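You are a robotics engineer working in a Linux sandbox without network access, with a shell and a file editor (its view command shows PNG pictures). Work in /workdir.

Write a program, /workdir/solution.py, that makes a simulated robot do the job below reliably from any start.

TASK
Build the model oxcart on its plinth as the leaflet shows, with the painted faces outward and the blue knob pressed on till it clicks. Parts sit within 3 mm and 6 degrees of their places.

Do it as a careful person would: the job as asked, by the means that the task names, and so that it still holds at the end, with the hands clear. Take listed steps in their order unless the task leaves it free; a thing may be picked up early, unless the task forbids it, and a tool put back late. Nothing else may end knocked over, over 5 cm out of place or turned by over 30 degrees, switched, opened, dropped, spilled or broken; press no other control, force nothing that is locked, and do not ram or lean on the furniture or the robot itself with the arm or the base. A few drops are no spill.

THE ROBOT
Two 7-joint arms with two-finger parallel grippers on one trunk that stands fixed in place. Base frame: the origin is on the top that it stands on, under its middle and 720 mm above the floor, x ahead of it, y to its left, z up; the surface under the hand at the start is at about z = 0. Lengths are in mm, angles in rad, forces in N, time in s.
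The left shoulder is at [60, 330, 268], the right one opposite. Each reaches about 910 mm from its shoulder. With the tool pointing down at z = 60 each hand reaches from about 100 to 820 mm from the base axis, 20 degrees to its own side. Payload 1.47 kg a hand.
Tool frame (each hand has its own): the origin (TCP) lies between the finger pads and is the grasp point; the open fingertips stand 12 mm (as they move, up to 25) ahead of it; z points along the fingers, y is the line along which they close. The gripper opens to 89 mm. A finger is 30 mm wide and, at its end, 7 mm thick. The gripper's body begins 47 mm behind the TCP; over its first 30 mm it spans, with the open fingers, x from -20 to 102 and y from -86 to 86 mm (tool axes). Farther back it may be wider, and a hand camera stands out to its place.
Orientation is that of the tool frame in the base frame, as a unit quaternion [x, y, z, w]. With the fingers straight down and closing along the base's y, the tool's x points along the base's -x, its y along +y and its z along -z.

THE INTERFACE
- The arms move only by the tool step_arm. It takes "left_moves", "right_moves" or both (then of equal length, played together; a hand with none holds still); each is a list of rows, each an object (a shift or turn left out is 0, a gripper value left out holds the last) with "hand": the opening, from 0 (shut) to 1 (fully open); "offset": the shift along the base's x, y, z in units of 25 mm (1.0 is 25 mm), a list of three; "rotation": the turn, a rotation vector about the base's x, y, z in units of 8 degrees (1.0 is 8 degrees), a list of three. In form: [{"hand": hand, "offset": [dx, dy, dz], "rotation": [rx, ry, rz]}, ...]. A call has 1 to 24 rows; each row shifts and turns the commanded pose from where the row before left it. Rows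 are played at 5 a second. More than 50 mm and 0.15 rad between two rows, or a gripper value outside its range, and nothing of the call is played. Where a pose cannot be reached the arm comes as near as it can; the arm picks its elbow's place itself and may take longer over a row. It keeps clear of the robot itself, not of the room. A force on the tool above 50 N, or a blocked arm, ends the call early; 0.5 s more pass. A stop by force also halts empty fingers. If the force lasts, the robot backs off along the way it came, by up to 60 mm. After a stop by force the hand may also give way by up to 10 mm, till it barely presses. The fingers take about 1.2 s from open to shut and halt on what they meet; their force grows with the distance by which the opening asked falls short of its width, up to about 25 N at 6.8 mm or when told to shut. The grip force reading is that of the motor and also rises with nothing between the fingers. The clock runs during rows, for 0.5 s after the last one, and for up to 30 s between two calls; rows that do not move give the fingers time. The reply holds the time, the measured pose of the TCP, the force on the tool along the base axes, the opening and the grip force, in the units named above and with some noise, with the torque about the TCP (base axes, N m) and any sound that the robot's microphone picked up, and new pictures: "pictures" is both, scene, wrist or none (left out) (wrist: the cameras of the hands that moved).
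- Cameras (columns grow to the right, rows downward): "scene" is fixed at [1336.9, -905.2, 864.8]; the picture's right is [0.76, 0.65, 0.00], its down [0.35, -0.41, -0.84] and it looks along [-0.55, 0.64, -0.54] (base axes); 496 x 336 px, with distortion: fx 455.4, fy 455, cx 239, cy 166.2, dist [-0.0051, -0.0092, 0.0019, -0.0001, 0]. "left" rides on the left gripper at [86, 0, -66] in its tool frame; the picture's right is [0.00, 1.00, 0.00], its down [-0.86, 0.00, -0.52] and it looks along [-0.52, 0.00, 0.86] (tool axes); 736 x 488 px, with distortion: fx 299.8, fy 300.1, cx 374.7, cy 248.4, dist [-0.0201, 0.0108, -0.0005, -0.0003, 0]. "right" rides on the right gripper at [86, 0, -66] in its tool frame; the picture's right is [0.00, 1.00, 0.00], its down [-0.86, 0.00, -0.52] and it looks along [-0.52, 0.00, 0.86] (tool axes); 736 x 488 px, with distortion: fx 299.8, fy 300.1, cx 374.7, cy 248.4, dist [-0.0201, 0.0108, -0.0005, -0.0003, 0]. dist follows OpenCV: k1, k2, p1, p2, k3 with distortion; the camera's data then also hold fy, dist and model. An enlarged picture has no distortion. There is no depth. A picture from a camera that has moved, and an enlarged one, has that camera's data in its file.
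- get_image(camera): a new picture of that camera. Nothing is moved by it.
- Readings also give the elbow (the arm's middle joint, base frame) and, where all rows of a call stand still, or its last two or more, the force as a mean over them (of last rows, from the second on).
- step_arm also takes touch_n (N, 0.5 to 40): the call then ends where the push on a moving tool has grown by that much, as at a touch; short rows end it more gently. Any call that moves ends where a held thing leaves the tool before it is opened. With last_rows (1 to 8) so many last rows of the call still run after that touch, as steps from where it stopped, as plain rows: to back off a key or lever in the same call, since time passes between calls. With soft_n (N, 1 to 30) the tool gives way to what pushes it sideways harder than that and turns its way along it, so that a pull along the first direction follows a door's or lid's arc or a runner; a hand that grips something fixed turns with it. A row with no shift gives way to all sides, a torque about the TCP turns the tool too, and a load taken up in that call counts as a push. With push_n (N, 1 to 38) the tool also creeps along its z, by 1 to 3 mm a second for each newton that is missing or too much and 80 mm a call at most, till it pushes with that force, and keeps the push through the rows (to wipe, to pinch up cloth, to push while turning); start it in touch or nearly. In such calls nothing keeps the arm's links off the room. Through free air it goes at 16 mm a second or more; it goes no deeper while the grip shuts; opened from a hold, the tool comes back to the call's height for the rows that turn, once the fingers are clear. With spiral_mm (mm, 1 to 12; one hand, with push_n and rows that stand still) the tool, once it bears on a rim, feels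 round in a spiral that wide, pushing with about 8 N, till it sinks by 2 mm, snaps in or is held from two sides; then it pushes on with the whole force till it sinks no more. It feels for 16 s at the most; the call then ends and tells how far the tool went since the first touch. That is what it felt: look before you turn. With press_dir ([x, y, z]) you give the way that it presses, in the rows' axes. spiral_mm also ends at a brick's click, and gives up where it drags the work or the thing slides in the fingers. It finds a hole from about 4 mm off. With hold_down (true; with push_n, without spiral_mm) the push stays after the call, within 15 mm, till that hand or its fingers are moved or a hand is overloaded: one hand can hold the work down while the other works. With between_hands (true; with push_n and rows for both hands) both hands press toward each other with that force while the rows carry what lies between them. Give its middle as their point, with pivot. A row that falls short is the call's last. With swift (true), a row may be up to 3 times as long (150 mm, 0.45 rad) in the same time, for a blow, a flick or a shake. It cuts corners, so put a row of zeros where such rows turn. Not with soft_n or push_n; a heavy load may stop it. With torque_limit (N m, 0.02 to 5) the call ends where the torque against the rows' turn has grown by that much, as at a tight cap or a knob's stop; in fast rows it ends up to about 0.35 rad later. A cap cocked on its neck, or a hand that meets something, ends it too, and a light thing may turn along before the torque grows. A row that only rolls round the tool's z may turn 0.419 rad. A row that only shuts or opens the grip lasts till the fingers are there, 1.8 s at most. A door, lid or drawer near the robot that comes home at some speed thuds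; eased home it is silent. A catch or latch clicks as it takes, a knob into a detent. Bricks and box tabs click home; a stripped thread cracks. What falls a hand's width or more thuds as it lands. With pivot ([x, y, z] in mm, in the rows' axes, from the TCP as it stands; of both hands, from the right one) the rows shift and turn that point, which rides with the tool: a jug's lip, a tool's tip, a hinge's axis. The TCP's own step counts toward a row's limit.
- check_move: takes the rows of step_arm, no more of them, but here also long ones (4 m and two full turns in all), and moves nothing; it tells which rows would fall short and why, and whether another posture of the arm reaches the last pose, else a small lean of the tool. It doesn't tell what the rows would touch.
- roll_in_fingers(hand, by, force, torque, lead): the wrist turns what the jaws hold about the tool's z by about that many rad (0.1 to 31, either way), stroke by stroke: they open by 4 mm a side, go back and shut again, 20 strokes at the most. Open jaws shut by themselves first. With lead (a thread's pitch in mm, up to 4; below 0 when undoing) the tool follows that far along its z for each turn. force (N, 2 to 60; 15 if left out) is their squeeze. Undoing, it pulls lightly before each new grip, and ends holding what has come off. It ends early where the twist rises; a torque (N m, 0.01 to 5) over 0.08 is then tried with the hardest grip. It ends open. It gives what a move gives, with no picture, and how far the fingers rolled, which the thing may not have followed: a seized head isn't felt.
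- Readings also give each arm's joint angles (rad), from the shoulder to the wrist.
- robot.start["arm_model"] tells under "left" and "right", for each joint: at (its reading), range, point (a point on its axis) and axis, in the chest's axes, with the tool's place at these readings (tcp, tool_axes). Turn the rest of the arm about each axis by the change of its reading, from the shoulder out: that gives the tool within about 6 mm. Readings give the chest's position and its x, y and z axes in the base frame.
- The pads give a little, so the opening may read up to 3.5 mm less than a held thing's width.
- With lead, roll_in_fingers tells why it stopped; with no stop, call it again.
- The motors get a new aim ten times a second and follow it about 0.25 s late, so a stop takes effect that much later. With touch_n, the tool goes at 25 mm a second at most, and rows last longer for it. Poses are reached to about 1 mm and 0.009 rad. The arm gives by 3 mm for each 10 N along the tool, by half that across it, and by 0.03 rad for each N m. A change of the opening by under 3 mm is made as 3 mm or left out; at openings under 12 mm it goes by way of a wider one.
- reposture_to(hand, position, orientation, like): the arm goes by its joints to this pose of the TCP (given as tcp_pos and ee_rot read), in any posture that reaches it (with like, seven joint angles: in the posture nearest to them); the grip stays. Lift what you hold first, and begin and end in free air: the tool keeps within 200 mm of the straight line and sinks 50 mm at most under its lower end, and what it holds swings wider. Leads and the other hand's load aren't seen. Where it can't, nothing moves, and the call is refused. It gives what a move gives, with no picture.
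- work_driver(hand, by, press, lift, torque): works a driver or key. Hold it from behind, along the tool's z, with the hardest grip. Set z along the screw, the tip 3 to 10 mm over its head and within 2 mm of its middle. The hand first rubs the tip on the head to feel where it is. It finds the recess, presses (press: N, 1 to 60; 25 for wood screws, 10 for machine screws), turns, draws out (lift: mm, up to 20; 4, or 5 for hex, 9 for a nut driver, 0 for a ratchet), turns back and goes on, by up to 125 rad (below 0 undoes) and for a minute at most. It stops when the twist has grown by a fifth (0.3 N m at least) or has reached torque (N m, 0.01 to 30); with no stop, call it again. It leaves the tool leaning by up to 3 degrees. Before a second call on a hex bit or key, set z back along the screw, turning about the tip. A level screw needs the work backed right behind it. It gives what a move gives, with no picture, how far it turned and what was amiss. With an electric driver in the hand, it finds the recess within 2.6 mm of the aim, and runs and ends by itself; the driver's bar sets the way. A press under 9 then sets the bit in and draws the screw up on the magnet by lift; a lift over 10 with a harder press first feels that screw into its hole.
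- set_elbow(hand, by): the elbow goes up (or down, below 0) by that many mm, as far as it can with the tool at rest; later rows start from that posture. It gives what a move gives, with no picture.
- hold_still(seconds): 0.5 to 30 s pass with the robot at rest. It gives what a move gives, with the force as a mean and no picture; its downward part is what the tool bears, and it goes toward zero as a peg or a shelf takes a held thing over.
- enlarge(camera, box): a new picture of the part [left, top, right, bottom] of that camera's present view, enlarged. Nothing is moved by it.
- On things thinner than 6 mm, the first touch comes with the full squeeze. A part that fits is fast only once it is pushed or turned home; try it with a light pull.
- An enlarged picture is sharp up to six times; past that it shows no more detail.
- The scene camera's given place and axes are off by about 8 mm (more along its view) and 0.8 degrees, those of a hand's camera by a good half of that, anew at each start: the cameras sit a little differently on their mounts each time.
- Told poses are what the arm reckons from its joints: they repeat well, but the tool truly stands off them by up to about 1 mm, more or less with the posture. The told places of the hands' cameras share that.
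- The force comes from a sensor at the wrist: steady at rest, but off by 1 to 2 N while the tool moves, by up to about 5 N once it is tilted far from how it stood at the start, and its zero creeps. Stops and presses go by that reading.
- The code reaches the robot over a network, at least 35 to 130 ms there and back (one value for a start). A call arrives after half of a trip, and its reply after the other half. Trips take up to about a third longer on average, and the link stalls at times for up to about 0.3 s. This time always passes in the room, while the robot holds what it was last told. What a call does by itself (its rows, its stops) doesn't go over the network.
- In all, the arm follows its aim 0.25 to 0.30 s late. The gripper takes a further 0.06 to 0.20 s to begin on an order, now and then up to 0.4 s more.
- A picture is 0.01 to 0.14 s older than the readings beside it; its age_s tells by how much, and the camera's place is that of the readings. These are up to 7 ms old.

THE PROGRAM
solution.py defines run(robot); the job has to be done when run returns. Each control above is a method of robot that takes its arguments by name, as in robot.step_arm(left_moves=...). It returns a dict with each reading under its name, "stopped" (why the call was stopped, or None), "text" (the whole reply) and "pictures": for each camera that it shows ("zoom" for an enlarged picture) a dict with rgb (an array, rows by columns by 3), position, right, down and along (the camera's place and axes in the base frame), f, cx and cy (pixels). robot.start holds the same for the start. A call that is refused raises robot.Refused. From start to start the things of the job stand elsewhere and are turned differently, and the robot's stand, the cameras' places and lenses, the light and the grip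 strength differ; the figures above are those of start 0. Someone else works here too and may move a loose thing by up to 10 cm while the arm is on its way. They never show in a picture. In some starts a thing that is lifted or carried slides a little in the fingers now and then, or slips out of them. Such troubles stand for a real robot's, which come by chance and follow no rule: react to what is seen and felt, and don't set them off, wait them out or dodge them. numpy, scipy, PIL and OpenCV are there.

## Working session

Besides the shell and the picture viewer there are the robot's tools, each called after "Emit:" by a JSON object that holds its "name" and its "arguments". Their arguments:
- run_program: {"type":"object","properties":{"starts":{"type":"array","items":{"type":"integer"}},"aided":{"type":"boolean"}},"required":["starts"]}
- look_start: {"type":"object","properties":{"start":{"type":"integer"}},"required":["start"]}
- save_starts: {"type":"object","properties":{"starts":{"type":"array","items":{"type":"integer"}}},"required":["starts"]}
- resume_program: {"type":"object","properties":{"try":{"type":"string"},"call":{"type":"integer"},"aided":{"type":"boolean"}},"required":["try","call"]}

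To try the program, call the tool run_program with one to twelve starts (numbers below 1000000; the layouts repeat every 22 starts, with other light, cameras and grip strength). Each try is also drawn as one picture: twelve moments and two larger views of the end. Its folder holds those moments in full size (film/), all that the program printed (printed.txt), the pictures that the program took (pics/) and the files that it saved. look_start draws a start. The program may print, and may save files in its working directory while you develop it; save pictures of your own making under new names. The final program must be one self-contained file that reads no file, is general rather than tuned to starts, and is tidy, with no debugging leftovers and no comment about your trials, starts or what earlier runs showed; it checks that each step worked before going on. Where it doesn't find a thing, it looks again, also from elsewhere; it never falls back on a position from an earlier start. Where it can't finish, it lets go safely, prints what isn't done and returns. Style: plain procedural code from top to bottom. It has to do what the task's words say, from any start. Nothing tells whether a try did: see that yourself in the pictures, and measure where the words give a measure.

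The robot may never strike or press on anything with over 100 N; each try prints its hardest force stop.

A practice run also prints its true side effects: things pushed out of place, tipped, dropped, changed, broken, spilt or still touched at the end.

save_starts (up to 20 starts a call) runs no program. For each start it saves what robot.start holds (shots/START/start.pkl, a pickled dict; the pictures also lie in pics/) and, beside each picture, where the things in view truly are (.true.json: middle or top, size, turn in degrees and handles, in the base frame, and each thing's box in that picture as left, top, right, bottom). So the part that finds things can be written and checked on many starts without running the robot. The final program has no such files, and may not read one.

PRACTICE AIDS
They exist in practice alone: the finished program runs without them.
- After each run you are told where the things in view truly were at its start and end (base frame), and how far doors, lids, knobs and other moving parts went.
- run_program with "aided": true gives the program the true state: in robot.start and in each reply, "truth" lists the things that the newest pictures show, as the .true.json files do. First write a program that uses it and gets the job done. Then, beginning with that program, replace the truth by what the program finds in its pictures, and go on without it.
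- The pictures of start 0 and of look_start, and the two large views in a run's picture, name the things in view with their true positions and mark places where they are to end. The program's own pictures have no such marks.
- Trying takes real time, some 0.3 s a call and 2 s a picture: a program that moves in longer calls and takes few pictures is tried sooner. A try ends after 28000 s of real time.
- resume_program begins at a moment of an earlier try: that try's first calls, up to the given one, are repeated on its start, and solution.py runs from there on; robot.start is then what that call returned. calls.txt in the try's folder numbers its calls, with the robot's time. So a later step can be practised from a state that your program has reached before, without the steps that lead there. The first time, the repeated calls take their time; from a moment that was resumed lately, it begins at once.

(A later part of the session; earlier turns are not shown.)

```bash
cd /workdir; cat src/g_look.py src/h_plan.py
```

```text
# ---------------------------------------------------------------- looking

LOOSE_PARTS = ("yoke", "bar", "bar", "sack", "sack", "knob", "pin", "pin")
# Views of the left half of the table: the spot looked at, the heading from which, and the lean.
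SURVEY = [(380, 400, 180, 35), (540, 240, 135, 35), (540, 400, 90, 20), (520, 40, 45, 20),
          (620, 240, 0, 20), (470, 300, 315, 10), (380, 80, 270, 35), (460, 320, 225, 35)]
CONVINCING = 0.22


def look(hand, zoom_on=None):
    """A view from a hand's camera: all of it, or enlarged about a spot."""
    call("hold_still", seconds=0.5)
    if zoom_on is None:
        view = make_view(hand, call("get_image", camera=hand)["pictures"][hand], STATE["stances"])
        STATE["lenses"][hand] = dict(hand=hand, lens=view["lens"], on_tool=view["on_tool"], size=np.array(view["rgb"].shape[1::-1]))
        return view
    whole = dict(STATE["lenses"][hand], stances=STATE["stances"])
    part = whole["size"] * np.clip(100 / np.linalg.norm(camera_pose(whole)[:3, 3] - zoom_on), 0.25, 0.6)
    corner = np.clip(project(whole, inverse(camera_pose(whole)), zoom_on) - part / 2, 0, whole["size"] - part)
    reply = call("enlarge", camera=hand, box=[int(n) for n in (*corner, *corner + part)])
    return make_view(hand, reply["pictures"]["zoom"], STATE["stances"])


def viewpoint(spot, heading, lean, distance):
    """The tool pose whose camera sees a spot from this heading, lean and distance."""
    return shift(*spot) @ turn(Z, heading) @ turn(Y, lean - 20) @ DOWN @ shift(*-CAMERA_AT - distance * turn(Y, -20)[:3, 2])


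def go_and_see(hand, targets, eyes, distances, sweep=()):
    """Puts a free hand where its camera sees these points, from a direction unlike those of the given eyes.

    It keeps out of the sweep, the (shape, pose) pairs through which the other hand is going to move.
    """
    around, options, spot = surroundings(hand), [], targets.mean(0)
    around["cloud"] = np.concatenate([around["cloud"]] + [carry(pose, shape["cloud"]) for shape, pose in sweep])
    set_width(hand, WIDEST)
    for heading, lean, distance in itertools.product(range(0, 360, 30), (15, 35, 55), distances):
        pose = viewpoint(spot, heading, lean, distance)
        eye = carry(pose, CAMERA_AT)
        alike = max([(unit(eye - spot) @ unit(earlier - spot)) ** 2 for earlier in eyes], default=0)
        cost = 4 * max(alike - 0.3, 0) + 6 * hidden(targets, eye, around["shapes"]).mean() + distance / 150 + abs(lean - 35) / 100
        options.append((cost + apart(tool(hand), pose)[1] / 600, pose))
    for _, pose in sorted(options, key=lambda option: option[0]):
        angles = angles_for(hand, pose)
        if strain(hand, angles) < 1 and load_gap(hand, pose, around, 30) == 30 and arm_gap(hand, angles, around) > 30:
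            try:
                travel(hand, pose)
                return True
            except NoWay:
                continue
    return False


def views_of(spot, count, distances, enlarged=False):
    """Views of a spot from several directions, by the free hand that is nearest to it."""
    hand = HANDS[int(spot[1] < 0)]
    hand = other(hand) if held_by(hand) else hand
    park(other(hand))
    views, targets = [], spot + 6 * np.array([X, Y, Z, -X, -Y])
    while len(views) < count and go_and_see(hand, targets, [camera_pose(view)[:3, 3] for view in views], distances):
        views.append(look(hand, spot if enlarged else None))
    return views


def survey_views():
    """Views of the whole table, each hand seeing its own half."""
    views = []
    for hand, side in zip(HANDS, SIGNS):
        park(other(hand))
        for x, y, heading, lean in SURVEY * (not held_by(hand)):
            set_width(hand, WIDEST)
            try:
                travel(hand, viewpoint((x, side * y, 0), side * heading, lean, 370))
                views.append(look(hand))
            except Trouble:
                continue
    return views


def find(kind, views, area, anyhow=False, hints=()):
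    """A thing of this kind that is not yet known, or None. A doubtful one is looked at from nearer by."""
    tried = []
    for score, thing in search(kind, views, area, anyhow, hints):
        spot = centre_of(thing)
        if score > 2 * CONVINCING or score > CONVINCING and shape_of(kind)["radius"] > 150:
            return thing
        if score > -0.03 and all(np.linalg.norm(spot - earlier) > 30 for earlier in tried):
            tried.append(spot)
            reach = 15 + shape_of(kind)["radius"] / 2
            closer = views_of(spot, 3, (190, 250, 320) if reach < 70 else (370,), reach < 30)
            for score, thing in search(kind, closer, np.array([spot[:2] - reach, spot[:2] + reach]), reach < 70, [pose_of(thing)])[:1]:
                if score > CONVINCING:
                    return thing
    return None


def find_anywhere(kind, views):
    """Finds a thing in these views of the table or else in new ones."""
    for attempt in range(3):
        thing = find(kind, views, table_area(), attempt > 0 and shape_of(kind)["radius"] < 150)
        if thing:
            return thing
        if attempt == 1:
            views = [view for spot in itertools.product((330, 620), (-420, -140, 140, 420)) for view in views_of(np.r_[spot, 0], 2, (300,))]
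    raise Trouble(f"a {kind} is nowhere to be seen")


def joint_agreement(things, views):
    """The share of these things' outlines that the views bear out."""
    edges, _, counts = np.transpose([agreement(thing, views) for thing in things])
    return edges @ counts / (counts.sum() + 1)


def fit_widely(things, views, asides, reaches):
    """Fits the first of the things, on which the others sit, from each of these (x, y) shifts, and keeps the best fit."""
    start, fits = things[0]["step"], []
    for aside in asides:
        things[0]["step"] = start + (*aside, 0, 0, 0, 0)
        adjust(views, things, things[:1], reaches)
        fits.append((joint_agreement(things, views), things[0]["step"]))
    things[0]["step"] = max(fits, key=lambda fit: fit[0])[1]


def survey():
    """Learns how the cameras sit and where all things are."""
    views, fingers = survey_views(), []
    for hand in HANDS:
        own = [view for view in views if view["hand"] == hand]
        balance_colours(own)
        fingers.append(calibrate_on_fingers(own))
    fit_widely([STATE["tables"]], views, [(0, aside) for aside in (-45, -15, 15, 45)], (30, 20, 12, 6, 3))
    for tray, parts in HOLDERS.items():
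        holder = find_anywhere("full_" + tray, views)
        seat(holder, None, pose_of(holder), RESTING)["kind"] = tray
        STATE["things"] += [holder] + [seat(dict(kind=kind), holder, place, slack((1.5, 1, 0.7), (2, 1, 1))) for kind, place in parts]
    STATE["built"]["plinth"] = find_anywhere("plinth", views)
    STATE["things"].append(STATE["built"]["plinth"])
    things = STATE["things"][1:]
    adjust(views, things, things + errors_in(views) + list(STATE["mounts"].values()), (6, 4, 3, 2, 2), fingers)
    for kind in ("leaflet", *LOOSE_PARTS):
        STATE["things"].append(find_anywhere(kind, views))


def find_again(thing):
    """Looks for a lost thing, first near the spot where it was and then all over the table."""
    near = centre_of(thing)[:2]
    views = views_of(np.r_[np.clip(near, (300, -480), (660, 480)), 20], 3, (300, 350))
    area = np.clip([near - 180, near + 180], *table_area())
    found = (find(thing["kind"], views, area, False, [pose_of(thing)]) or find(thing["kind"], views, area, True)
             or find_anywhere(thing["kind"], survey_views()))
    thing.update(found, lost=False)


# ---------------------------------------------------------------- choosing grips

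# How far a hand stands back from a part to look at it, and how wide it opens for that.
BACK_OFF, PEEPING = 55.0, 60
FINGERTIP = DOWN @ shift(0, 0, -tip_ahead(0))
# For each part its holds: the point between the pads, the line of closing, the width there, and how poor a hold it is.
HOLDS = dict(
    chassis=[((42, 0, 3), Y, 16, 0), ((60, 0, 3), Y, 16, 1), ((85, 0, 3), Y, 16, 3)] + [((0, s * 42, 0), X, 22, 4) for s in SIGNS],
    wheel=[((0, 0, 31), Y, 11.4, 0), ((0, 0, 45), Y, 11.4, 2), ((0, 10, 0), X, 28, 3), ((0, -10, 0), X, 28, 3)],
    pin=[((0, 0, 31), Y, 12.8, 0), ((0, 0, 2), Y, 4.7, 2), ((0, 0, 20.2), Z, 40.5, 4)],
    side=[((x, 0, z), Y, 7.6, abs(x) / 60 + (z > 40)) for x in (0, 30, -30) for z in (30, 44)]
    + [((x, 0, 25.6), Z, 51.3, 3) for x in (0, 30, -30)],
    gate=[((0, 0, 36), Y, 6.4, 0), ((0, 0, 49), Y, 6.4, 1), ((0, 0, 28.4), X, 77.4, 4)]
    + [((x, 0, 28.4), Z, 56.8, 3) for x in (0, 20, -20)],
    sack=[((0, 0, 70), Y, 29, 0), ((0, 0, 38), Y, 48, 2), ((0, 0, 22), Y, 48, 2.5)],
    bar=[((0, y, z), axis, width, abs(y) / 60) for y in (0, 25, -25) for z, axis, width in ((8.2, X, 16), (5.75, Z, 11.5))],
    yoke=[((0, 0, 16), X, 15.4, 0), ((0, 0, 10.8), Z, 21.6, 4)]
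    + [hold for s in SIGNS for hold in (((0, s * 32, 16), X, 15.4, 1.5), ((0, s * 54, 12.5), Z, 25, 2))],
    knob=[((0, 0, 10), Y, 18.2, 0), ((0, 0, 10.3), Z, 20.6, 4)])


@functools.lru_cache(None)
def symmetries(kind):
    """The turns that leave a part as it is."""
    if kind in SPIN_AXIS:
        return [turn(SPIN_AXIS[kind], angle) for angle in range(0, 360, 15)]
    return [np.eye(4)] if kind in ("chassis", "side") else [np.eye(4), HALF_TURN]


@functools.lru_cache(None)
def grips_of(kind):
    """The ways to take a part: each the tool's pose in the part's frame, the width, and a cost."""
    grips = []
    on_pad = [*itertools.product((13, 9, 5), (0, 7, -7)), (3.5, 0), (3.5, 11), (3.5, -11)]
    for (point, axis, width, cost), sign, pitch, (depth, aside) in itertools.product(HOLDS[kind], SIGNS, range(0, 360, 15), on_pad):
        ahead = -Z if axis[2] == 0 else Y
        frame = shift(*point)
        frame[:3, :3] = np.c_[np.cross(sign * axis, ahead), sign * axis, ahead]
        if pitch == 0 if axis is SPIN_AXIS.get(kind) else sign > 0 or kind not in SPIN_AXIS:
            grips.append(dict(tool=frame @ turn(Y, pitch) @ shift(-aside, 0, depth - tip_ahead(width)), width=width, point=point,
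                              cost=cost + ((13 - depth) / 8) ** 2 + abs(aside) / 14))
    return grips


def lean_cost(pose):
    return (np.arccos(np.clip(-pose[2, 2], -1, 1)) / 0.6) ** 2


def stand_at(hand, kind, grip, pose, lead, around):
    """What it costs to stand in a grip on a part at this pose, and to come or go along the lead: (cost, opening)."""
    at = pose @ grip["tool"]
    shut, back = hand_shape(round(grip["width"])), at @ shift(0, 0, -BACK_OFF)
    cloud = np.r_[around["cloud"], carry(pose, shape_of(kind)["cloud"])]
    tight = gap_to(around["cloud"], shut, at, 4)
    if tight < 0:
        return np.inf, None
    postures = [angles_for(hand, where) for where in (at, back, shift(*lead) @ at)]
    cost = max(strain(hand, angles) for angles in postures)
    if cost == np.inf or arm_gap(hand, postures[0], around) < 15:
        return np.inf, None
    cost += 3 * (hidden(carry(pose, shape_of(kind)["skin"][:12, :3]), carry(back, CAMERA_AT), around["shapes"]).mean() > 0.7)
    cost += 2 * sum(max(apart(at, earlier)) < 16 for earlier in STATE["tried"] if np.abs(earlier - at).max() < 16)
    tight = min(tight, gap_to(cloud, hand_shape(PEEPING), back, 4),
                *(gap_to(around["cloud"], shut, shift(*share * lead) @ at, 4) for share in (0.2, 0.5, 1)))
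    options = []
    for spare in (18, 12, 7):
        opening = min(grip["width"] + spare, WIDEST)
        gap = min(gap_to(cloud, hand_shape(round(opening)), between(at, back, share), min(tight, 4)) for share in (0, 0.25, 0.55, 1))
        options.append((cost + (18 - spare) / 20 + (4 - gap) ** 2 / 3 if gap >= 0 else np.inf, opening))
    return min(options)


def best_stand(hand, kind, grip, poses, lead, around, limit):
    """Of a part's equal poses, the one where a grip stands best, if it costs less than the limit."""
    best = dict(cost=limit, pose=None)
    for pose in sorted(poses, key=lambda pose: lean_cost(pose @ grip["tool"])):
        cost = lean_cost(pose @ grip["tool"]) + max(pose[1, 3] * (-1 if hand == "left" else 1) + 50, 0) / 400
        if cost < best["cost"] - 0.1:
            further, opening = stand_at(hand, kind, grip, pose, lead, around)
            best = dict(cost=cost + further, pose=pose, opening=opening) if cost + further < best["cost"] else best
    return best


def fits(kind, grip):
    """Whether the hand keeps clear of the very part that it takes in this grip."""
    if "fits" not in grip:
        grip["fits"] = depth_inside(hand_shape(round(grip["width"] + 3)), carry(inverse(grip["tool"]), shape_of(kind)["cloud"])).min() > 0.2
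    return grip["fits"]


def equal_poses(kind, pose):
    return [pose @ symmetry for symmetry in symmetries(kind)]


def least_lean(poses, grip):
    """The cost of the least lean that a hand has in this grip, on a part at one of these poses."""
    return (np.arccos(np.clip(-(np.array(poses)[:, 2, :3] @ grip["tool"][:3, 2]).min(), -1, 1)) / 0.6) ** 2


def grip_in(hand):
    """The grip in which a hand now holds its part."""
    thing = held_by(hand)[0]
    return dict(tool=inverse(pose_of(thing)) @ tool(hand), width=thing["width"])


def way_off(thing):
    """The shift that frees a part from where it lies: off the axle for a wheel that sits on it, else straight up."""
    if thing["kind"] == "wheel" and "chassis" in STATE["built"]:
        chassis = pose_of(STATE["built"]["chassis"])
        x, y, z = (inverse(chassis) @ pose_of(thing))[:3, 3]
        if np.hypot(x, z) < 10 and abs(y) < 114:
            return chassis[:3, 1] * (np.copysign(118, y) - y)
    return max(40, ENTRY[thing["kind"]][2] + 5) * Z


def lies_under_cart(thing):
    """Whether a part lies on the ground where lifting it would knock the cart."""
    lifted = [shift(0, 0, rise) @ pose_of(thing) for rise in (15, 30, 45, 60) if centre_of(thing)[2] < 40]
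    return any(least_gap(shape_of(thing["kind"]), pose, cloud_of(part)) < -1 for pose in lifted for part in STATE["built"].values())


def sweep_of(stand, grip):
    """The (shape, pose) pairs through which an open hand moves to a stand."""
    return [(hand_shape(round(max(stand["opening"], width))), stand["pose"] @ grip["tool"] @ shift(0, 0, -back))
            for width, back in ((0, 0), (0, 25), (PEEPING, BACK_OFF))]


def plan_fetch(things, goals=None, lead=None, handover=False, ignored=(), limit=16):
    """The best thing, hand and grip for picking one of the things up, or None.

    With goal poses, the grip has to suit one of these as well, or else to let the other hand take over in one that does.
    """
    options, best, direct, sequels = [], None, goals and not handover, {}
    for thing in itertools.filterfalse(lies_under_cart, things):
        starts = np.array(equal_poses(thing["kind"], pose_of(thing)))
        for grip in grips_of(thing["kind"]):
            leans = least_lean(starts, grip), least_lean(goals, grip) if direct else 0
            if max(leans) < 4.5:
                options.append((grip["cost"] + sum(leans), leans, thing, starts, grip))
    around = {(hand, id(thing)): surroundings(hand, [thing, *ignored], False) for hand in HANDS for thing in things}
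    takers = {hand: suited_grips(other(hand), things[0]["kind"], goals, lead, [*things, *ignored]) for hand in HANDS if handover}
    for bound, leans, thing, starts, grip in sorted(options, key=lambda option: option[0]):
        if bound > limit - 0.3:
            break
        for hand in HANDS if fits(thing["kind"], grip) else ():
            near, key = around[hand, id(thing)], (hand, id(grip))
            if direct and key not in sequels:
                sequels[key] = best_stand(hand, thing["kind"], grip, goals, lead, near, limit - grip["cost"] - leans[0])
            later = sequels[key] if direct else dict(cost=0, pose=np.eye(4))
            if later["pose"] is None:
                continue
            stand = best_stand(hand, thing["kind"], grip, starts, way_off(thing), near, limit - grip["cost"] - later["cost"])
            if stand["pose"] is not None and (not handover or plan_handover(thing, hand, grip, takers[hand])):
                limit = grip["cost"] + stand["cost"] + later["cost"]
                best = dict(thing=thing, hand=hand, opening=stand["opening"], width=grip["width"], cost=limit,
                            tool=inverse(pose_of(thing)) @ stand["pose"] @ grip["tool"],
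                            sweep=sweep_of(stand, grip) + (sweep_of(later, grip) if direct else []))
    return best


def both_can_stand(poses, but=()):
    """Whether the arms reach these poses of both tools at ease, clear of each other and of the things."""
    postures = {hand: angles_for(hand, poses[hand]) for hand in HANDS}
    if sum(strain(hand, postures[hand]) for hand in HANDS) > 1:
        return False
    return all(arm_gap(hand, postures[hand], dict(surroundings(hand, but, False), spine=arm_spine(other(hand), postures[other(hand)]))) > 15
               for hand in HANDS)


def meeting_place(thing, tools):
    """A pose of a part in the air at which both hands can stand in these grips on it, or None."""
    turns, shape = np.tile(np.eye(4), (1500, 1, 1)), shape_of(thing["kind"])
    turns[:, :3, :3] = Rotation.random(len(turns), random_state=0).as_matrix()
    ease = sum((turns @ tools[hand])[:, :3, 2] @ (0.2, -0.7 * side, -0.7) + 0.1 * (turns @ tools[hand])[:, 2, 0]
               for hand, side in zip(HANDS, SIGNS))
    cloud, middle = surroundings("left", [thing], False)["cloud"], pose_of(STATE["built"]["plinth"])[1, 3]
    for index, (aside, height) in itertools.product(np.argsort(-ease)[:25], ((-220, 170), (220, 190), (-170, 240), (170, 240), (0, 300))):
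        pose = shift(490, middle + aside, height) @ turns[index] @ shift(*-shape["centre"])
        loads = [(shape, pose)] + [(hand_shape(60), pose @ tools[hand] @ shift(0, 0, -back)) for hand in HANDS for back in (0, 130)]
        if (all(gap_to(cloud, load, at, 35) == 35 for load, at in loads)
                and all(both_can_stand({hand: pose @ tools[hand] @ shift(0, 0, -back) for hand in HANDS}, [thing]) for back in (0, 130))):
            return pose
    return None


def suited_grips(hand, kind, goals, lead, but):
    """Some good grips at each hold in which a hand can set a part in at one of the goal poses, best first."""
    around, suited = surroundings(hand, but, False), []
    ranked = sorted(grips_of(kind), key=lambda grip: grip["cost"] + least_lean(goals, grip))
    for point in {hold[0] for hold in HOLDS[kind]}:
        grips = (grip for grip in ranked if grip["point"] == point and least_lean(goals, grip) < 4.5 and fits(kind, grip))
        costs = [(grip["cost"] + best_stand(hand, kind, grip, goals, lead, around, 8)["cost"], grip)
                 for grip in itertools.islice(grips, 40)]
        suited += sorted([(cost, grip) for cost, grip in costs if cost < grip["cost"] + 8], key=lambda pair: pair[0])[:12]
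    return [grip for _, grip in sorted(suited, key=lambda pair: pair[0])]


def plan_handover(thing, giver, held, grips):
    """How and where the other hand can take over a part in one of these grips from a hand that has it in the held grip; or None."""
    kind, taker, aloft = thing["kind"], other(giver), shift(0, 0, 1000)
    wider = min(held["width"] + 12, WIDEST)
    in_way = np.concatenate([carry(aloft @ held["tool"] @ shift(0, 0, -back), hand_shape(round(width))["cloud"])
                             for width, back in ((held["width"], 0), (wider, 0), (wider, 25), (wider, BACK_OFF))])
    for grip, symmetry in itertools.product(grips, symmetries(kind)[::3 if kind in SPIN_AXIS else 1]):
        opening, at = min(grip["width"] + 14, WIDEST), symmetry @ grip["tool"]
        if np.linalg.norm(carry(at, 14 * Z) - carry(held["tool"], 14 * Z)) > 22 and all(
                gap_to(in_way, hand_shape(round(width)), aloft @ at @ shift(0, 0, -back), 4) == 4
                for width, back in ((grip["width"], 0), (opening, 0), (opening, 25), (PEEPING, BACK_OFF), (PEEPING, 130))):
            meeting = meeting_place(thing, {giver: held["tool"], taker: at})
            if meeting is not None:
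                return dict(thing=thing, hand=taker, opening=opening, width=grip["width"], tool=at, meeting=meeting, cost=grip["cost"])
    return None


def plan_rest(hand):
    """Where a hand can set down what it holds: on level ground, clear of the other things and well away from the cart.

    A part that cannot be laid down in this grip is stood on the ground as it hangs.
    """
    thing, grip, around = held_by(hand)[0], grip_in(hand), surroundings(hand, (), False)
    kind, (low, high) = thing["kind"], table_area()
    heights = height_map(hand)
    ground = np.zeros(heights.shape, np.uint8)
    ground[tuple(slice(*ends) for ends in cells_of(np.array([low + (120, 15), high - 20])))] = 1
    rooms = {level: cv2.distanceTransform(ground * (np.abs(heights - level) < 2.5), cv2.DIST_L2, 3) * CELL for level in (0, 8)}
    busy = np.concatenate([cloud_of(each) for each in STATE["things"] if each["kind"] in ("plinth", "floor", "leaflet")])[::4, :2]
    spots = np.mgrid[low[0] + 130:high[0]:20, low[1]:high[1]:20].reshape(2, -1).T
    crowding = np.maximum(90 + shape_of(kind)["radius"] - cdist(spots, busy).min(1), 0)
    costs = np.linalg.norm(spots - tool(hand)[:2, 3], axis=1) / 4 + 3 * crowding
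    for rests in (rests_of(kind), [on_ground(kind, pose_of(thing))]):
        options, lowest = [], [min(equal_poses(kind, rest), key=lambda pose: lean_cost(pose @ grip["tool"])) for rest in rests]
        for rest, yaw, level in itertools.product(lowest, range(0, 360, 45), rooms):
            pose = turn(Z, yaw) @ rest
            room = rooms[level][cells_of(spots[:, None] + carry(pose, shape_of(kind)["skin"][:150, :3])[:, :2])].min(1)
            options += [(cost + 60 * lean_cost(pose @ grip["tool"]) - 5 * min(free, 45), shift(*spot, level) @ pose)
                        for spot, cost, free in zip(spots, costs, room) if free > 6 and lean_cost(pose @ grip["tool"]) < 4.5]
        options.sort(key=lambda option: option[0])
        for first in range(0, min(len(options), 400), 20):
            stand = best_stand(hand, kind, grip, [pose for _, pose in options[first:first + 20]], 40 * Z, around, 8)
            if stand["pose"] is not None:
                return stand
    return None


def plan_drag(thing):
    """A hand, its pose with shut fingers on a part's top, and a shift that draws the part into more room; or None."""
    shape, pose, shut, (low, high) = shape_of(thing["kind"]), pose_of(thing), hand_shape(0), table_area()
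    skin, around = carry(pose, shape["skin"][:150, :3]), surroundings("left", [thing], False)["cloud"]
    higher = around[(around[:, 2] > skin[:, 2].min() + 2.5) & (np.linalg.norm(around - skin[0], axis=1) < 250)]
    tops, options = skin[shape["skin"][:150, 3:6] @ pose[2, :3] > 0.85], []
    for heading, length in itertools.product(range(0, 360, 15), (25,) if thing["kind"] in SPIN_AXIS else (40, 90)):
        way = shift(*length * turn(Z, heading)[:3, 0])
        there = carry(way, skin)[:40, :2]
        free = all(least_gap(shape, between(np.eye(4), way, share) @ pose, higher) > 0 for share in np.linspace(0.2, 1, 5))
        if free and (there > low + 25).all() and (there < high - 25).all():
            room = cdist(there, higher[:, :2]).min(1, initial=60).mean()
            for top, aside, ahead, facing in itertools.product(tops[:12], (0, 20, -20, 40, -40), (0, 25, 45), (0, 180)):
                cost = abs(aside) / 8 + ahead / 5 + np.linalg.norm((top - skin.mean(0))[:2]) / 6 - top[2] - room
                leaning = turn(Z, heading) @ turn(X, aside) @ turn(Y, ahead) @ turn(Z, facing) @ FINGERTIP
                options.append((cost + STATE["dice"].normal(0, 2), top, leaning, way))
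    for _, top, leaning, way in sorted(options, key=lambda option: option[0])[:2500]:
        corners = carry(leaning, shut["corners"])
        press = shift(*top - corners[corners[:, 2] < corners[:, 2].min() + 1].mean(0)) @ leaning
        stops = [between(np.eye(4), way, share) @ press @ shift(0, 0, -back) for share in (0, 0.5, 1) for back in (0, 20, 45)]
        for hand in sorted(HANDS, reverse=bool(top[1] < 0)) if all(gap_to(around, shut, at, 1.5) == 1.5 for at in stops) else ():
            postures = [angles_for(hand, at) for at in stops[::2]]
            if max(strain(hand, angles) for angles in postures) < 2 and arm_gap(hand, postures[0], surroundings(hand, [thing], False)) > 15:
                return hand, press, way
    return None
```

```bash
cd /workdir; cat src/i_job.py
```

```text
# ---------------------------------------------------------------- taking and placing parts

# The leaflet's steps: the part's name, which ends with its kind, what it sits on, and its pose there.
STEPS = [("chassis", "plinth", shift(-50, 0, 72)),
         ("left wheel", "chassis", shift(0, 66, 0)), ("right wheel", "chassis", HALF_TURN @ shift(0, 66, 0)),
         ("left pin", "chassis", shift(0, 87, -11.5)), ("right pin", "chassis", shift(0, -87, -11.5)),
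         ("floor", "chassis", shift(0, 0, 11)),
         ("left side", "floor", shift(0, 44.5, 10)), ("right side", "floor", HALF_TURN @ shift(0, 44.5, 10)),
         ("front gate", "floor", shift(62, 0, 10) @ turn(Z, 90)), ("rear gate", "floor", shift(-62, 0, 10) @ turn(Z, 90)),
         ("front sack", "floor", shift(28, 0, 10)), ("rear sack", "floor", shift(-28, 0, 10)),
         ("front bar", "floor", shift(62, 0, 67.3)), ("rear bar", "floor", shift(-62, 0, 67.3)),
         ("yoke", "chassis", shift(176.1, 0, 3)), ("knob", "chassis", shift(176.1, 0, 25.3))]
# From a part's place to where it just comes free, in its own axes.
ENTRY = dict(chassis=12 * Z, wheel=44.6 * Y, pin=19.5 * Z, floor=9.6 * Z, side=9.5 * Z, gate=57 * Z, sack=57 * Z, bar=12.2 * Z,
             yoke=25.5 * Z, knob=10.8 * Z)
# How loosely a part sits in its place, and in the fingers.
PLAY = dict(chassis=slack(0.3, (0.5, 0.3, 0.4)), wheel=slack((0.3, 1.5, 0.3), 1), pin=slack((0.3, 0.3, 0.5), 1),
            floor=slack(0.3, (0.3, 1, 0.3)), side=slack(0.3, (1, 0.2, 0.2)), gate=slack(0.6, 0.7), sack=slack((2, 2, 0.3), 0.5),
            bar=slack(0.5, 0.4), yoke=slack(0.4, (2, 1, 3)), knob=slack((0.3, 0.3, 3), 1))
# The kind of part that keeps a part from coming out again.
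LOCKED_BY = dict(plinth="plinth", chassis="wheel", wheel="pin", floor="side", side="gate", gate="bar", yoke="knob")
IN_HAND = slack((2, 0.3, 2), (0.6, 4, 0.6))
HOVER = 18.0


def family_of(thing):
    """A thing with all that it sits on and all that sits on these."""
    return [member for member in STATE["things"] if root_of(member) is root_of(thing)]


def loose_parts(*kinds):
    return [thing for thing in STATE["things"] if thing["kind"] in kinds and not among(thing, STATE["built"].values())]


def lose(thing, why):
    """Notes that a thing has to be looked for again."""
    seat(thing, None, pose_of(thing), FREE)["lost"] = True
    raise Trouble(f"the {thing['kind']} {why}")


def refit(views, things, reaches=(5, 3, 2, 1.5, 1)):
    adjust(views, things, things + errors_in(views), reaches)


def make_sure_of(thing, views, spread, frame, others=()):
    """Refits a doubtful thing from the other poses and within the spread, which counts in the frame. Returns its best likeness."""
    edges = agreement(thing, views)[0]
    if edges < 0.88:
        pose, guesses = pose_of(thing), [(1.04 * likeness(thing, views), thing["step"])]
        starts = [(guess, (2.5, 2, 1.5, 1)) for guess in others]
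        if edges < 0.7:
            scenes = [known_scene(view, thing) for view in views]
            starts += [(best_pose_near(shape_of(thing["kind"]), pose, frame, share * spread, scenes)[1], (5, 4, 3, 2, 1.5, 1))
                       for share in (0.5, 1, 1)]
        for guess, reaches in starts:
            adjust(views, [set_pose(thing, guess)], [thing], reaches)
            guesses.append((likeness(thing, views), thing["step"]))
        thing["step"] = max(guesses, key=lambda guess: guess[0])[1]
    return likeness(thing, views)


def see_in_hand(hand, views):
    """Whether the views bear out how a part lies in the fingers. It may have slid down between them, or tilted."""
    thing, across = held_by(hand)[0], tool(hand)[:3, 1]
    downward = across * across[2] - Z
    for play, spread in ((thing["slack"], slack((6, 0.3, 6), (0.5, 12, 0.5))), (slack(3, 8), slack(4, 10))):
        thing["slack"] = play
        make_sure_of(thing, views, spread, tool(hand), [shift(*slide * downward) @ pose_of(thing) for slide in range(-6, 22, 3)])
        edges, _, count = agreement(thing, views)
        if edges > 0.6 or count < 15:
            return True
    return False


def check_hold(hand):
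    for thing in held_by(hand):
        if STATE["stances"][hand]["width"] < max(thing["width"] - 9, 1.5):
            lose(thing, "slipped out of the fingers")


def take(plan):
    """Takes a part, from where it lies or out of the other hand, and draws it clear."""
    hand, thing = plan["hand"], plan["thing"]
    giver = other(hand) if held_by(other(hand)) else None
    park(hand if giver else other(hand))
    set_width(hand, max(plan["opening"], PEEPING))
    STATE["tried"].append(pose_of(thing) @ plan["tool"])
    if giver:
        travel(giver, plan["meeting"] @ grip_in(giver)["tool"])
        travel(hand, pose_of(thing) @ plan["tool"] @ shift(0, 0, -130))
    travel(hand, pose_of(thing) @ plan["tool"] @ shift(0, 0, -BACK_OFF))
    views, expected = [look(hand)] + [look(giver) for _ in held_by(other(hand))], pose_of(thing)
    check_hold(other(hand))
    refit(views, family_of(thing))
    if giver:
        see_in_hand(giver, views)
    else:
        borne_out = make_sure_of(thing, views, slack(3, 4), shift(*centre_of(thing)))
        if borne_out < 0.6 * CONVINCING + 0.01 * max(apart(pose_of(thing), expected)[0] - 5, 0) and agreement(thing, views)[2] > 15:
            lose(thing, "is not where it was")
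    goal = pose_of(thing) @ plan["tool"]
    room = gap_to(surroundings(hand, [thing])["cloud"], hand_shape(round(plan["opening"])), goal, 0)
    if room < -1 and apart(goal, expected @ plan["tool"])[0] > 2:
        raise Trouble(f"the {thing['kind']} lies otherwise than it seemed")
    set_width(hand, plan["opening"])
    go(hand, goal @ shift(0, 0, -30), 12)
    if not move({hand: goal}, 3, touch_n=6) and apart(tool(hand), goal)[0] > 1.5:
        go(hand, goal, 3)
    if apart(tool(hand), goal)[0] > 3 or not max(plan["width"] - 7, 1.5) < set_width(hand, 0) < plan["width"] + 4:
        set_width(hand, plan["opening"])
        go(hand, goal @ shift(0, 0, -BACK_OFF), 12)
        if giver:
            raise Trouble(f"the {thing['kind']} could not be handed over")
        lose(thing, "did not come between the fingers")
    slid, former = untwist(inverse(tool(hand)) @ goal) * (1, 0, 1, 0, 1, 0), thing.get("width")
    seat(thing, hand, twist(slid) @ inverse(plan["tool"]), IN_HAND).update(width=plan["width"], doubted=False)
    if giver:
        set_width(giver, former + 12)
        go(giver, aim_of(giver) @ shift(0, 0, -130), 12)
    else:
        go(hand, shift(*way_off(thing)) @ aim_of(hand), 6)
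    check_hold(hand)


def let_go(hand, opening, parent, place):
    """Opens the fingers and draws them back from a part, which then sits on the parent at about this place."""
    thing = held_by(hand)[0]
    last = pose_of(thing)
    set_width(hand, opening)
    set_pose(seat(thing, parent, place, slack(3, 4)), last)
    go(hand, aim_of(hand) @ shift(0, 0, -BACK_OFF), 10)


def withdraw(hand):
    """Draws a hand that stands close to something away from it: with its part, or else back or up, whichever is freer."""
    around, start = surroundings(hand), tool(hand)
    if load_gap(hand, start, around, 12) < 12:
        ways = [shift(*way_off(thing)) @ start for thing in held_by(hand)] or [shift(0, 0, 60) @ start, start @ shift(0, 0, -60)]
        go(hand, max(ways, key=lambda way: sum(load_gap(hand, between(start, way, share), around, 25) for share in (0.2, 0.5, 1))), 12)


def put_down(hand):
    """Sets what a hand holds on a free spot."""
    stand = plan_rest(hand)
    if stand is None:
        raise Trouble(f"there is no free spot for the {held_by(hand)[0]['kind']}")
    goal = stand["pose"] @ grip_in(hand)["tool"]
    park(other(hand))
    travel(hand, shift(0, 0, 30) @ goal)
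    move({hand: shift(0, 0, -6) @ goal}, 2, touch_n=3)
    check_hold(hand)
    let_go(hand, stand["opening"], None, stand["pose"])


def point_at(hand, press):
    """Brings a shut hand to stand a little short of a pose."""
    park(other(hand))
    set_width(hand, 0)
    travel(hand, press @ shift(0, 0, -45))


def drag(hand, press, depth, way):
    """Feels for a thing's top with the fingertips at about this pose, presses so much deeper and draws the thing along by a shift."""
    go(hand, shift(0, 0, 4) @ press, 12)
    move({hand: shift(0, 0, -4) @ press}, 1, touch_n=3)
    move({hand: shift(0, 0, -depth) @ aim_of(hand)})
    move({hand: way @ aim_of(hand)}, 3)
    go(hand, aim_of(hand) @ shift(0, 0, -48), 15)


def draw_out(thing):
    """Drags a part that leaves the fingers no room away from its neighbours. It then has to be looked for again."""
    plan = plan_drag(thing)
    if plan:
        hand, press, way = plan
        point_at(hand, press)
        drag(hand, press, 1.5, way)
    lose(thing, "cannot be gripped where it lies")


def clear_away(sweep, but=None, margin=3):
    """Sets aside the loose parts that lie within these (shape, pose) pairs. Returns whether there were any."""
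    things = [thing for thing in loose_parts(*HOLDS) if thing["parent"] is None and thing is not but]
    things = [thing for thing in things if any(least_gap(shape, pose, cloud_of(thing)) < margin for shape, pose in sweep)]
    for thing in things:
        plan = plan_fetch([thing])
        if plan is None:
            draw_out(thing)
        take(plan)
        put_down(plan["hand"])
    return bool(things)


def fetch(kind, goals, lead):
    """Picks up a part of this kind: in a grip that suits its place, or else in one that allows a handover, or else anyhow."""
    parts, others = loose_parts(kind), [thing for thing in loose_parts(*HOLDS) if thing["parent"] is None]
    clear_away([(shape_of(kind), shift(*share * lead) @ goals[0]) for share in (0, 0.3, 0.6, 1)], parts[0] if len(parts) == 1 else None)
    for _ in range(3):
        if plan_fetch(parts, ignored=others, limit=20) is None:
            draw_out(parts[0])
        wishes = itertools.product(((goals, False, 11), (goals, True, 12), (goals, False, 20), (None, False, 20)), ((), others))
        plans = (plan_fetch(parts, places, lead + 15 * Z, handover, ignored, limit) for (places, handover, limit), ignored in wishes)
        plan = next(filter(None, plans))
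        if not clear_away(plan["sweep"], plan["thing"]):
            break
    take(plan)


def see_cart(views, more=()):
    """Fits the cart and some more things to the views. The plinth slides easily, so it is also sought a little farther off."""
    built = list(STATE["built"].values())
    refit(views, built + list(more))
    if joint_agreement(built, views) < 0.78:
        for thing in built[1:]:
            thing["step"] = np.zeros(6)
        fit_widely(built, views, itertools.product((0, 12, -12), repeat=2), (16, 12, 9, 6, 4))
        refit(views, built + list(more))
    if joint_agreement(built, views) < 0.5:
        lose(built[0], "is not where it was")


def watch_cart(hand, thing, spot):
    """Fits the cart and a part at it to new pictures. With a spot, the other hand's camera looks there too."""
    views = [look(hand)] + ([] if spot is None else [look(other(hand), spot)])
    check_hold(hand)
    see_cart(views, [thing])
    if thing["parent"] == hand and not see_in_hand(hand, views):
        withdraw(hand)
        put_down(hand)
        lose(thing, "lay askew in the fingers")
    return views


def line_up(hand, goal, way):
    """Brings a held part more nearly onto its way than the arm does by itself. Returns the shift by which the hand aims off for that."""
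    foot, offset = (inverse(tool(hand)) @ pose_of(held_by(hand)[0]))[:3, 3], np.zeros(3)
    for _ in range(5):
        go(hand, shift(*offset) @ goal, 8)
        call("hold_still", seconds=0.5)
        miss = np.cross(way, np.cross(carry(goal, foot) - carry(tool(hand), foot), way))
        if np.linalg.norm(miss) < 0.6:
            break
        offset = offset + 0.6 * miss
    return shift(*offset)


def push_home(hand, kind, goal, way, spiral):
    """Pushes the part in a hand along the way till the tool is at the goal. Returns how far short it stays.

    If two pushes end at the mouth of the hole, it feels for the hole in so wide a spiral.
    """
    mouth = np.linalg.norm(ENTRY[kind]) - 2.5
    for push in range(5):
        move({hand: shift(*way) @ goal}, 1.5, touch_n=4)
        call("hold_still", seconds=0.5)
        check_hold(hand)
        if push == 1 and (goal - tool(hand))[:3, 3] @ way > mouth and spiral:
            move({hand: aim_of(hand)}, push_n=8, spiral_mm=spiral, press_dir=list(way))
            STATE["aims"][hand] = STATE["stances"][hand]["told"]
        short = (goal - tool(hand))[:3, 3] @ way
        if short < (4 if kind == "knob" else 1.2) or short > mouth and push > 0:
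            break
    return short


def watch_joint(hand, stand, lead):
    """Brings the other hand's camera to see a held part and what it is to enter. Returns the spot it looks at, or None."""
    thing, cloud = held_by(hand)[0], surroundings(hand, (), False)["cloud"]
    shape = shape_of(thing["kind"])
    mating = cloud[depth_inside(shape, carry(inverse(stand["pose"]), cloud)) < 2]
    targets = np.r_[carry(pose_of(thing), shape["skin"][:40, :3]), mating[np.argsort(-mating @ lead)[:20]] + HOVER * Z]
    seen = go_and_see(other(hand), targets, [carry(tool(hand), CAMERA_AT)], (250, 320, 390), sweep_of(stand, grip_in(hand)))
    return targets.mean(0) - HOVER * Z if seen else None


def insert(hand, stand, name, parent):
    """Carries the part in a hand to its place on the cart, pushes it home and lets go."""
    thing = held_by(hand)[0]
    kind, place = thing["kind"], inverse(pose_of(parent)) @ stand["pose"]
    lead, depth = stand["pose"][:3, :3] @ ENTRY[kind], np.linalg.norm(ENTRY[kind])

    def aim(short):
        return pose_of(parent) @ place @ shift(*short * unit(ENTRY[kind])) @ inverse(pose_of(thing)) @ tool(hand)

    park(other(hand))
    travel(hand, shift(0, 0, HOVER) @ aim(depth + 4))
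    spot = watch_joint(hand, stand, lead)
    watch_cart(hand, thing, spot)
    if apart(aim(0), stand["pose"] @ grip_in(hand)["tool"])[0] > 6 or load_gap(hand, aim(depth + 4), surroundings(hand), 1) < -1:
        raise Trouble(f"the {kind} or the cart has shifted")
    STATE["tried"].append(aim(0))
    if kind == "knob":
        STATE["heard"] = ""
    for attempt in range(8):
        go(hand, aim(depth + 4), 8)
        watch_cart(hand, thing, spot)
        way = unit((aim(0) - aim(1))[:3, 3])
        nudge = shift(*np.cross(way, STATE["dice"].normal(0, min(0.25 * attempt, 0.8), 3)))
        offset = line_up(hand, nudge @ aim(4 if kind == "sack" else depth + 3), way) @ nudge
        # A spiral presses hard enough to tip the body off the chassis, if it bears on the body's rear end.
        spiral = 0 if name.startswith("rear") or kind == "wheel" else 3 if kind in ("yoke", "knob") else min(attempt, 2)
        short = push_home(hand, kind, offset @ aim(0), way, spiral)
        if kind == "wheel" and short < 12:
            watch_cart(hand, thing, spot)
            short = push_home(hand, kind, offset @ aim(0), way, spiral)
        if short < depth - 2.5 and apart(tool(hand), aim(short))[0] > 4.5:
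            watch_cart(hand, thing, spot)
        if short < (1.5 if kind == "wheel" else 4.5) and apart(tool(hand), aim(short))[0] < 4.5:
            let_go(hand, stand["opening"], parent, place)
            set_width(hand, PEEPING)
            return confirm(name, thing, watch_cart(hand, thing, spot))
        go(hand, shift(*(short - depth - 4) * way) @ aim_of(hand), 6)
    STATE["shaken"] = True
    put_down(hand)
    lose(thing, "does not go into its place")


def confirm(name, thing, views):
    """Counts a part as built if the views show it in its place, or not much better anywhere near it."""
    STATE["built"].pop(name, None)
    best = make_sure_of(thing, views, slack(4, 6), shift(*centre_of(thing)))
    seen = pose_of(thing)
    adjust(views, [seat(thing, thing["parent"], thing["seat"], PLAY[thing["kind"]])], [thing], (2, 1.5, 1))
    if likeness(thing, views) < 0.72 * max(best, CONVINCING):
        set_pose(thing, seen)
        if best < CONVINCING:
            lose(thing, "is not to be seen in its place")
    weights = dict(knob=(1, 1, 0.4), wheel=(0.5, 1, 0.5)).get(thing["kind"], (1, 1, 1))
    distance, angle = apart(twist(thing["step"] * (*weights, 1, 1, 1)), np.eye(4))
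    if distance > 2.2 or angle > 4.5:
        seat(thing, None, seen, slack(3, 4))
        raise Trouble(f"the {name} does not sit in its place")
    STATE["built"][name] = thing


def inspect():
    """Looks the cart over. A part that has left its place is struck off, to be set in again."""
    built = STATE["built"]
    views = views_of(carry(pose_of(built["plinth"]), np.array([-10, 0, 100])), 4, (280, 340))
    see_cart(views)
    for name, thing in list(built.items()):
        edges, _, count = agreement(thing, views)
        locked = any(part["kind"] == LOCKED_BY.get(thing["kind"]) for part in built.values())
        if count > 30 and not locked and (edges < 0.5 or np.linalg.norm(thing["step"][:3]) > 2.2):
            thing["slack"] = slack(3, 4)
            confirm(name, thing, views)


def fit_part(name, parent, place):
    """Brings a part to its place, changing hands where the first grip does not suit. One that seems to be there gets a second look."""
    kind = name.split()[-1]
    goals, lead = equal_poses(kind, pose_of(parent) @ place), (pose_of(parent) @ place)[:3, :3] @ ENTRY[kind]
    for thing, goal in itertools.product(loose_parts(kind), goals):
        pose = pose_of(thing)
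        if thing["parent"] is None and not thing.get("doubted") and apart(pose, goal)[0] < 6 and apart(pose, goal)[1] < 10:
            views = views_of(centre_of(thing), 3, (220, 280, 340), True)
            set_pose(seat(thing, parent, inverse(pose_of(parent)) @ goal, slack(3, 4)), pose)["doubted"] = True
            see_cart(views, [thing])
            return confirm(name, thing, views)
    if not any(held_by(hand) for hand in HANDS):
        fetch(kind, goals, lead)
    for fresh in (True, False):
        hand = next(hand for hand in HANDS if held_by(hand))
        thing, grip = held_by(hand)[0], grip_in(hand)
        stand = best_stand(hand, kind, grip, goals, lead + 15 * Z, surroundings(hand, (), False), 20)
        awkward = fresh and stand["cost"] > 11
        plan = awkward and plan_handover(thing, hand, grip, suited_grips(other(hand), kind, goals, lead + 15 * Z, [thing]))
        if not plan:
            break
        take(plan)
    if stand["pose"] is None:
        put_down(hand)
        raise Trouble(f"no grip was found in which the {kind} can be set in")
    insert(hand, stand, name, parent)
```

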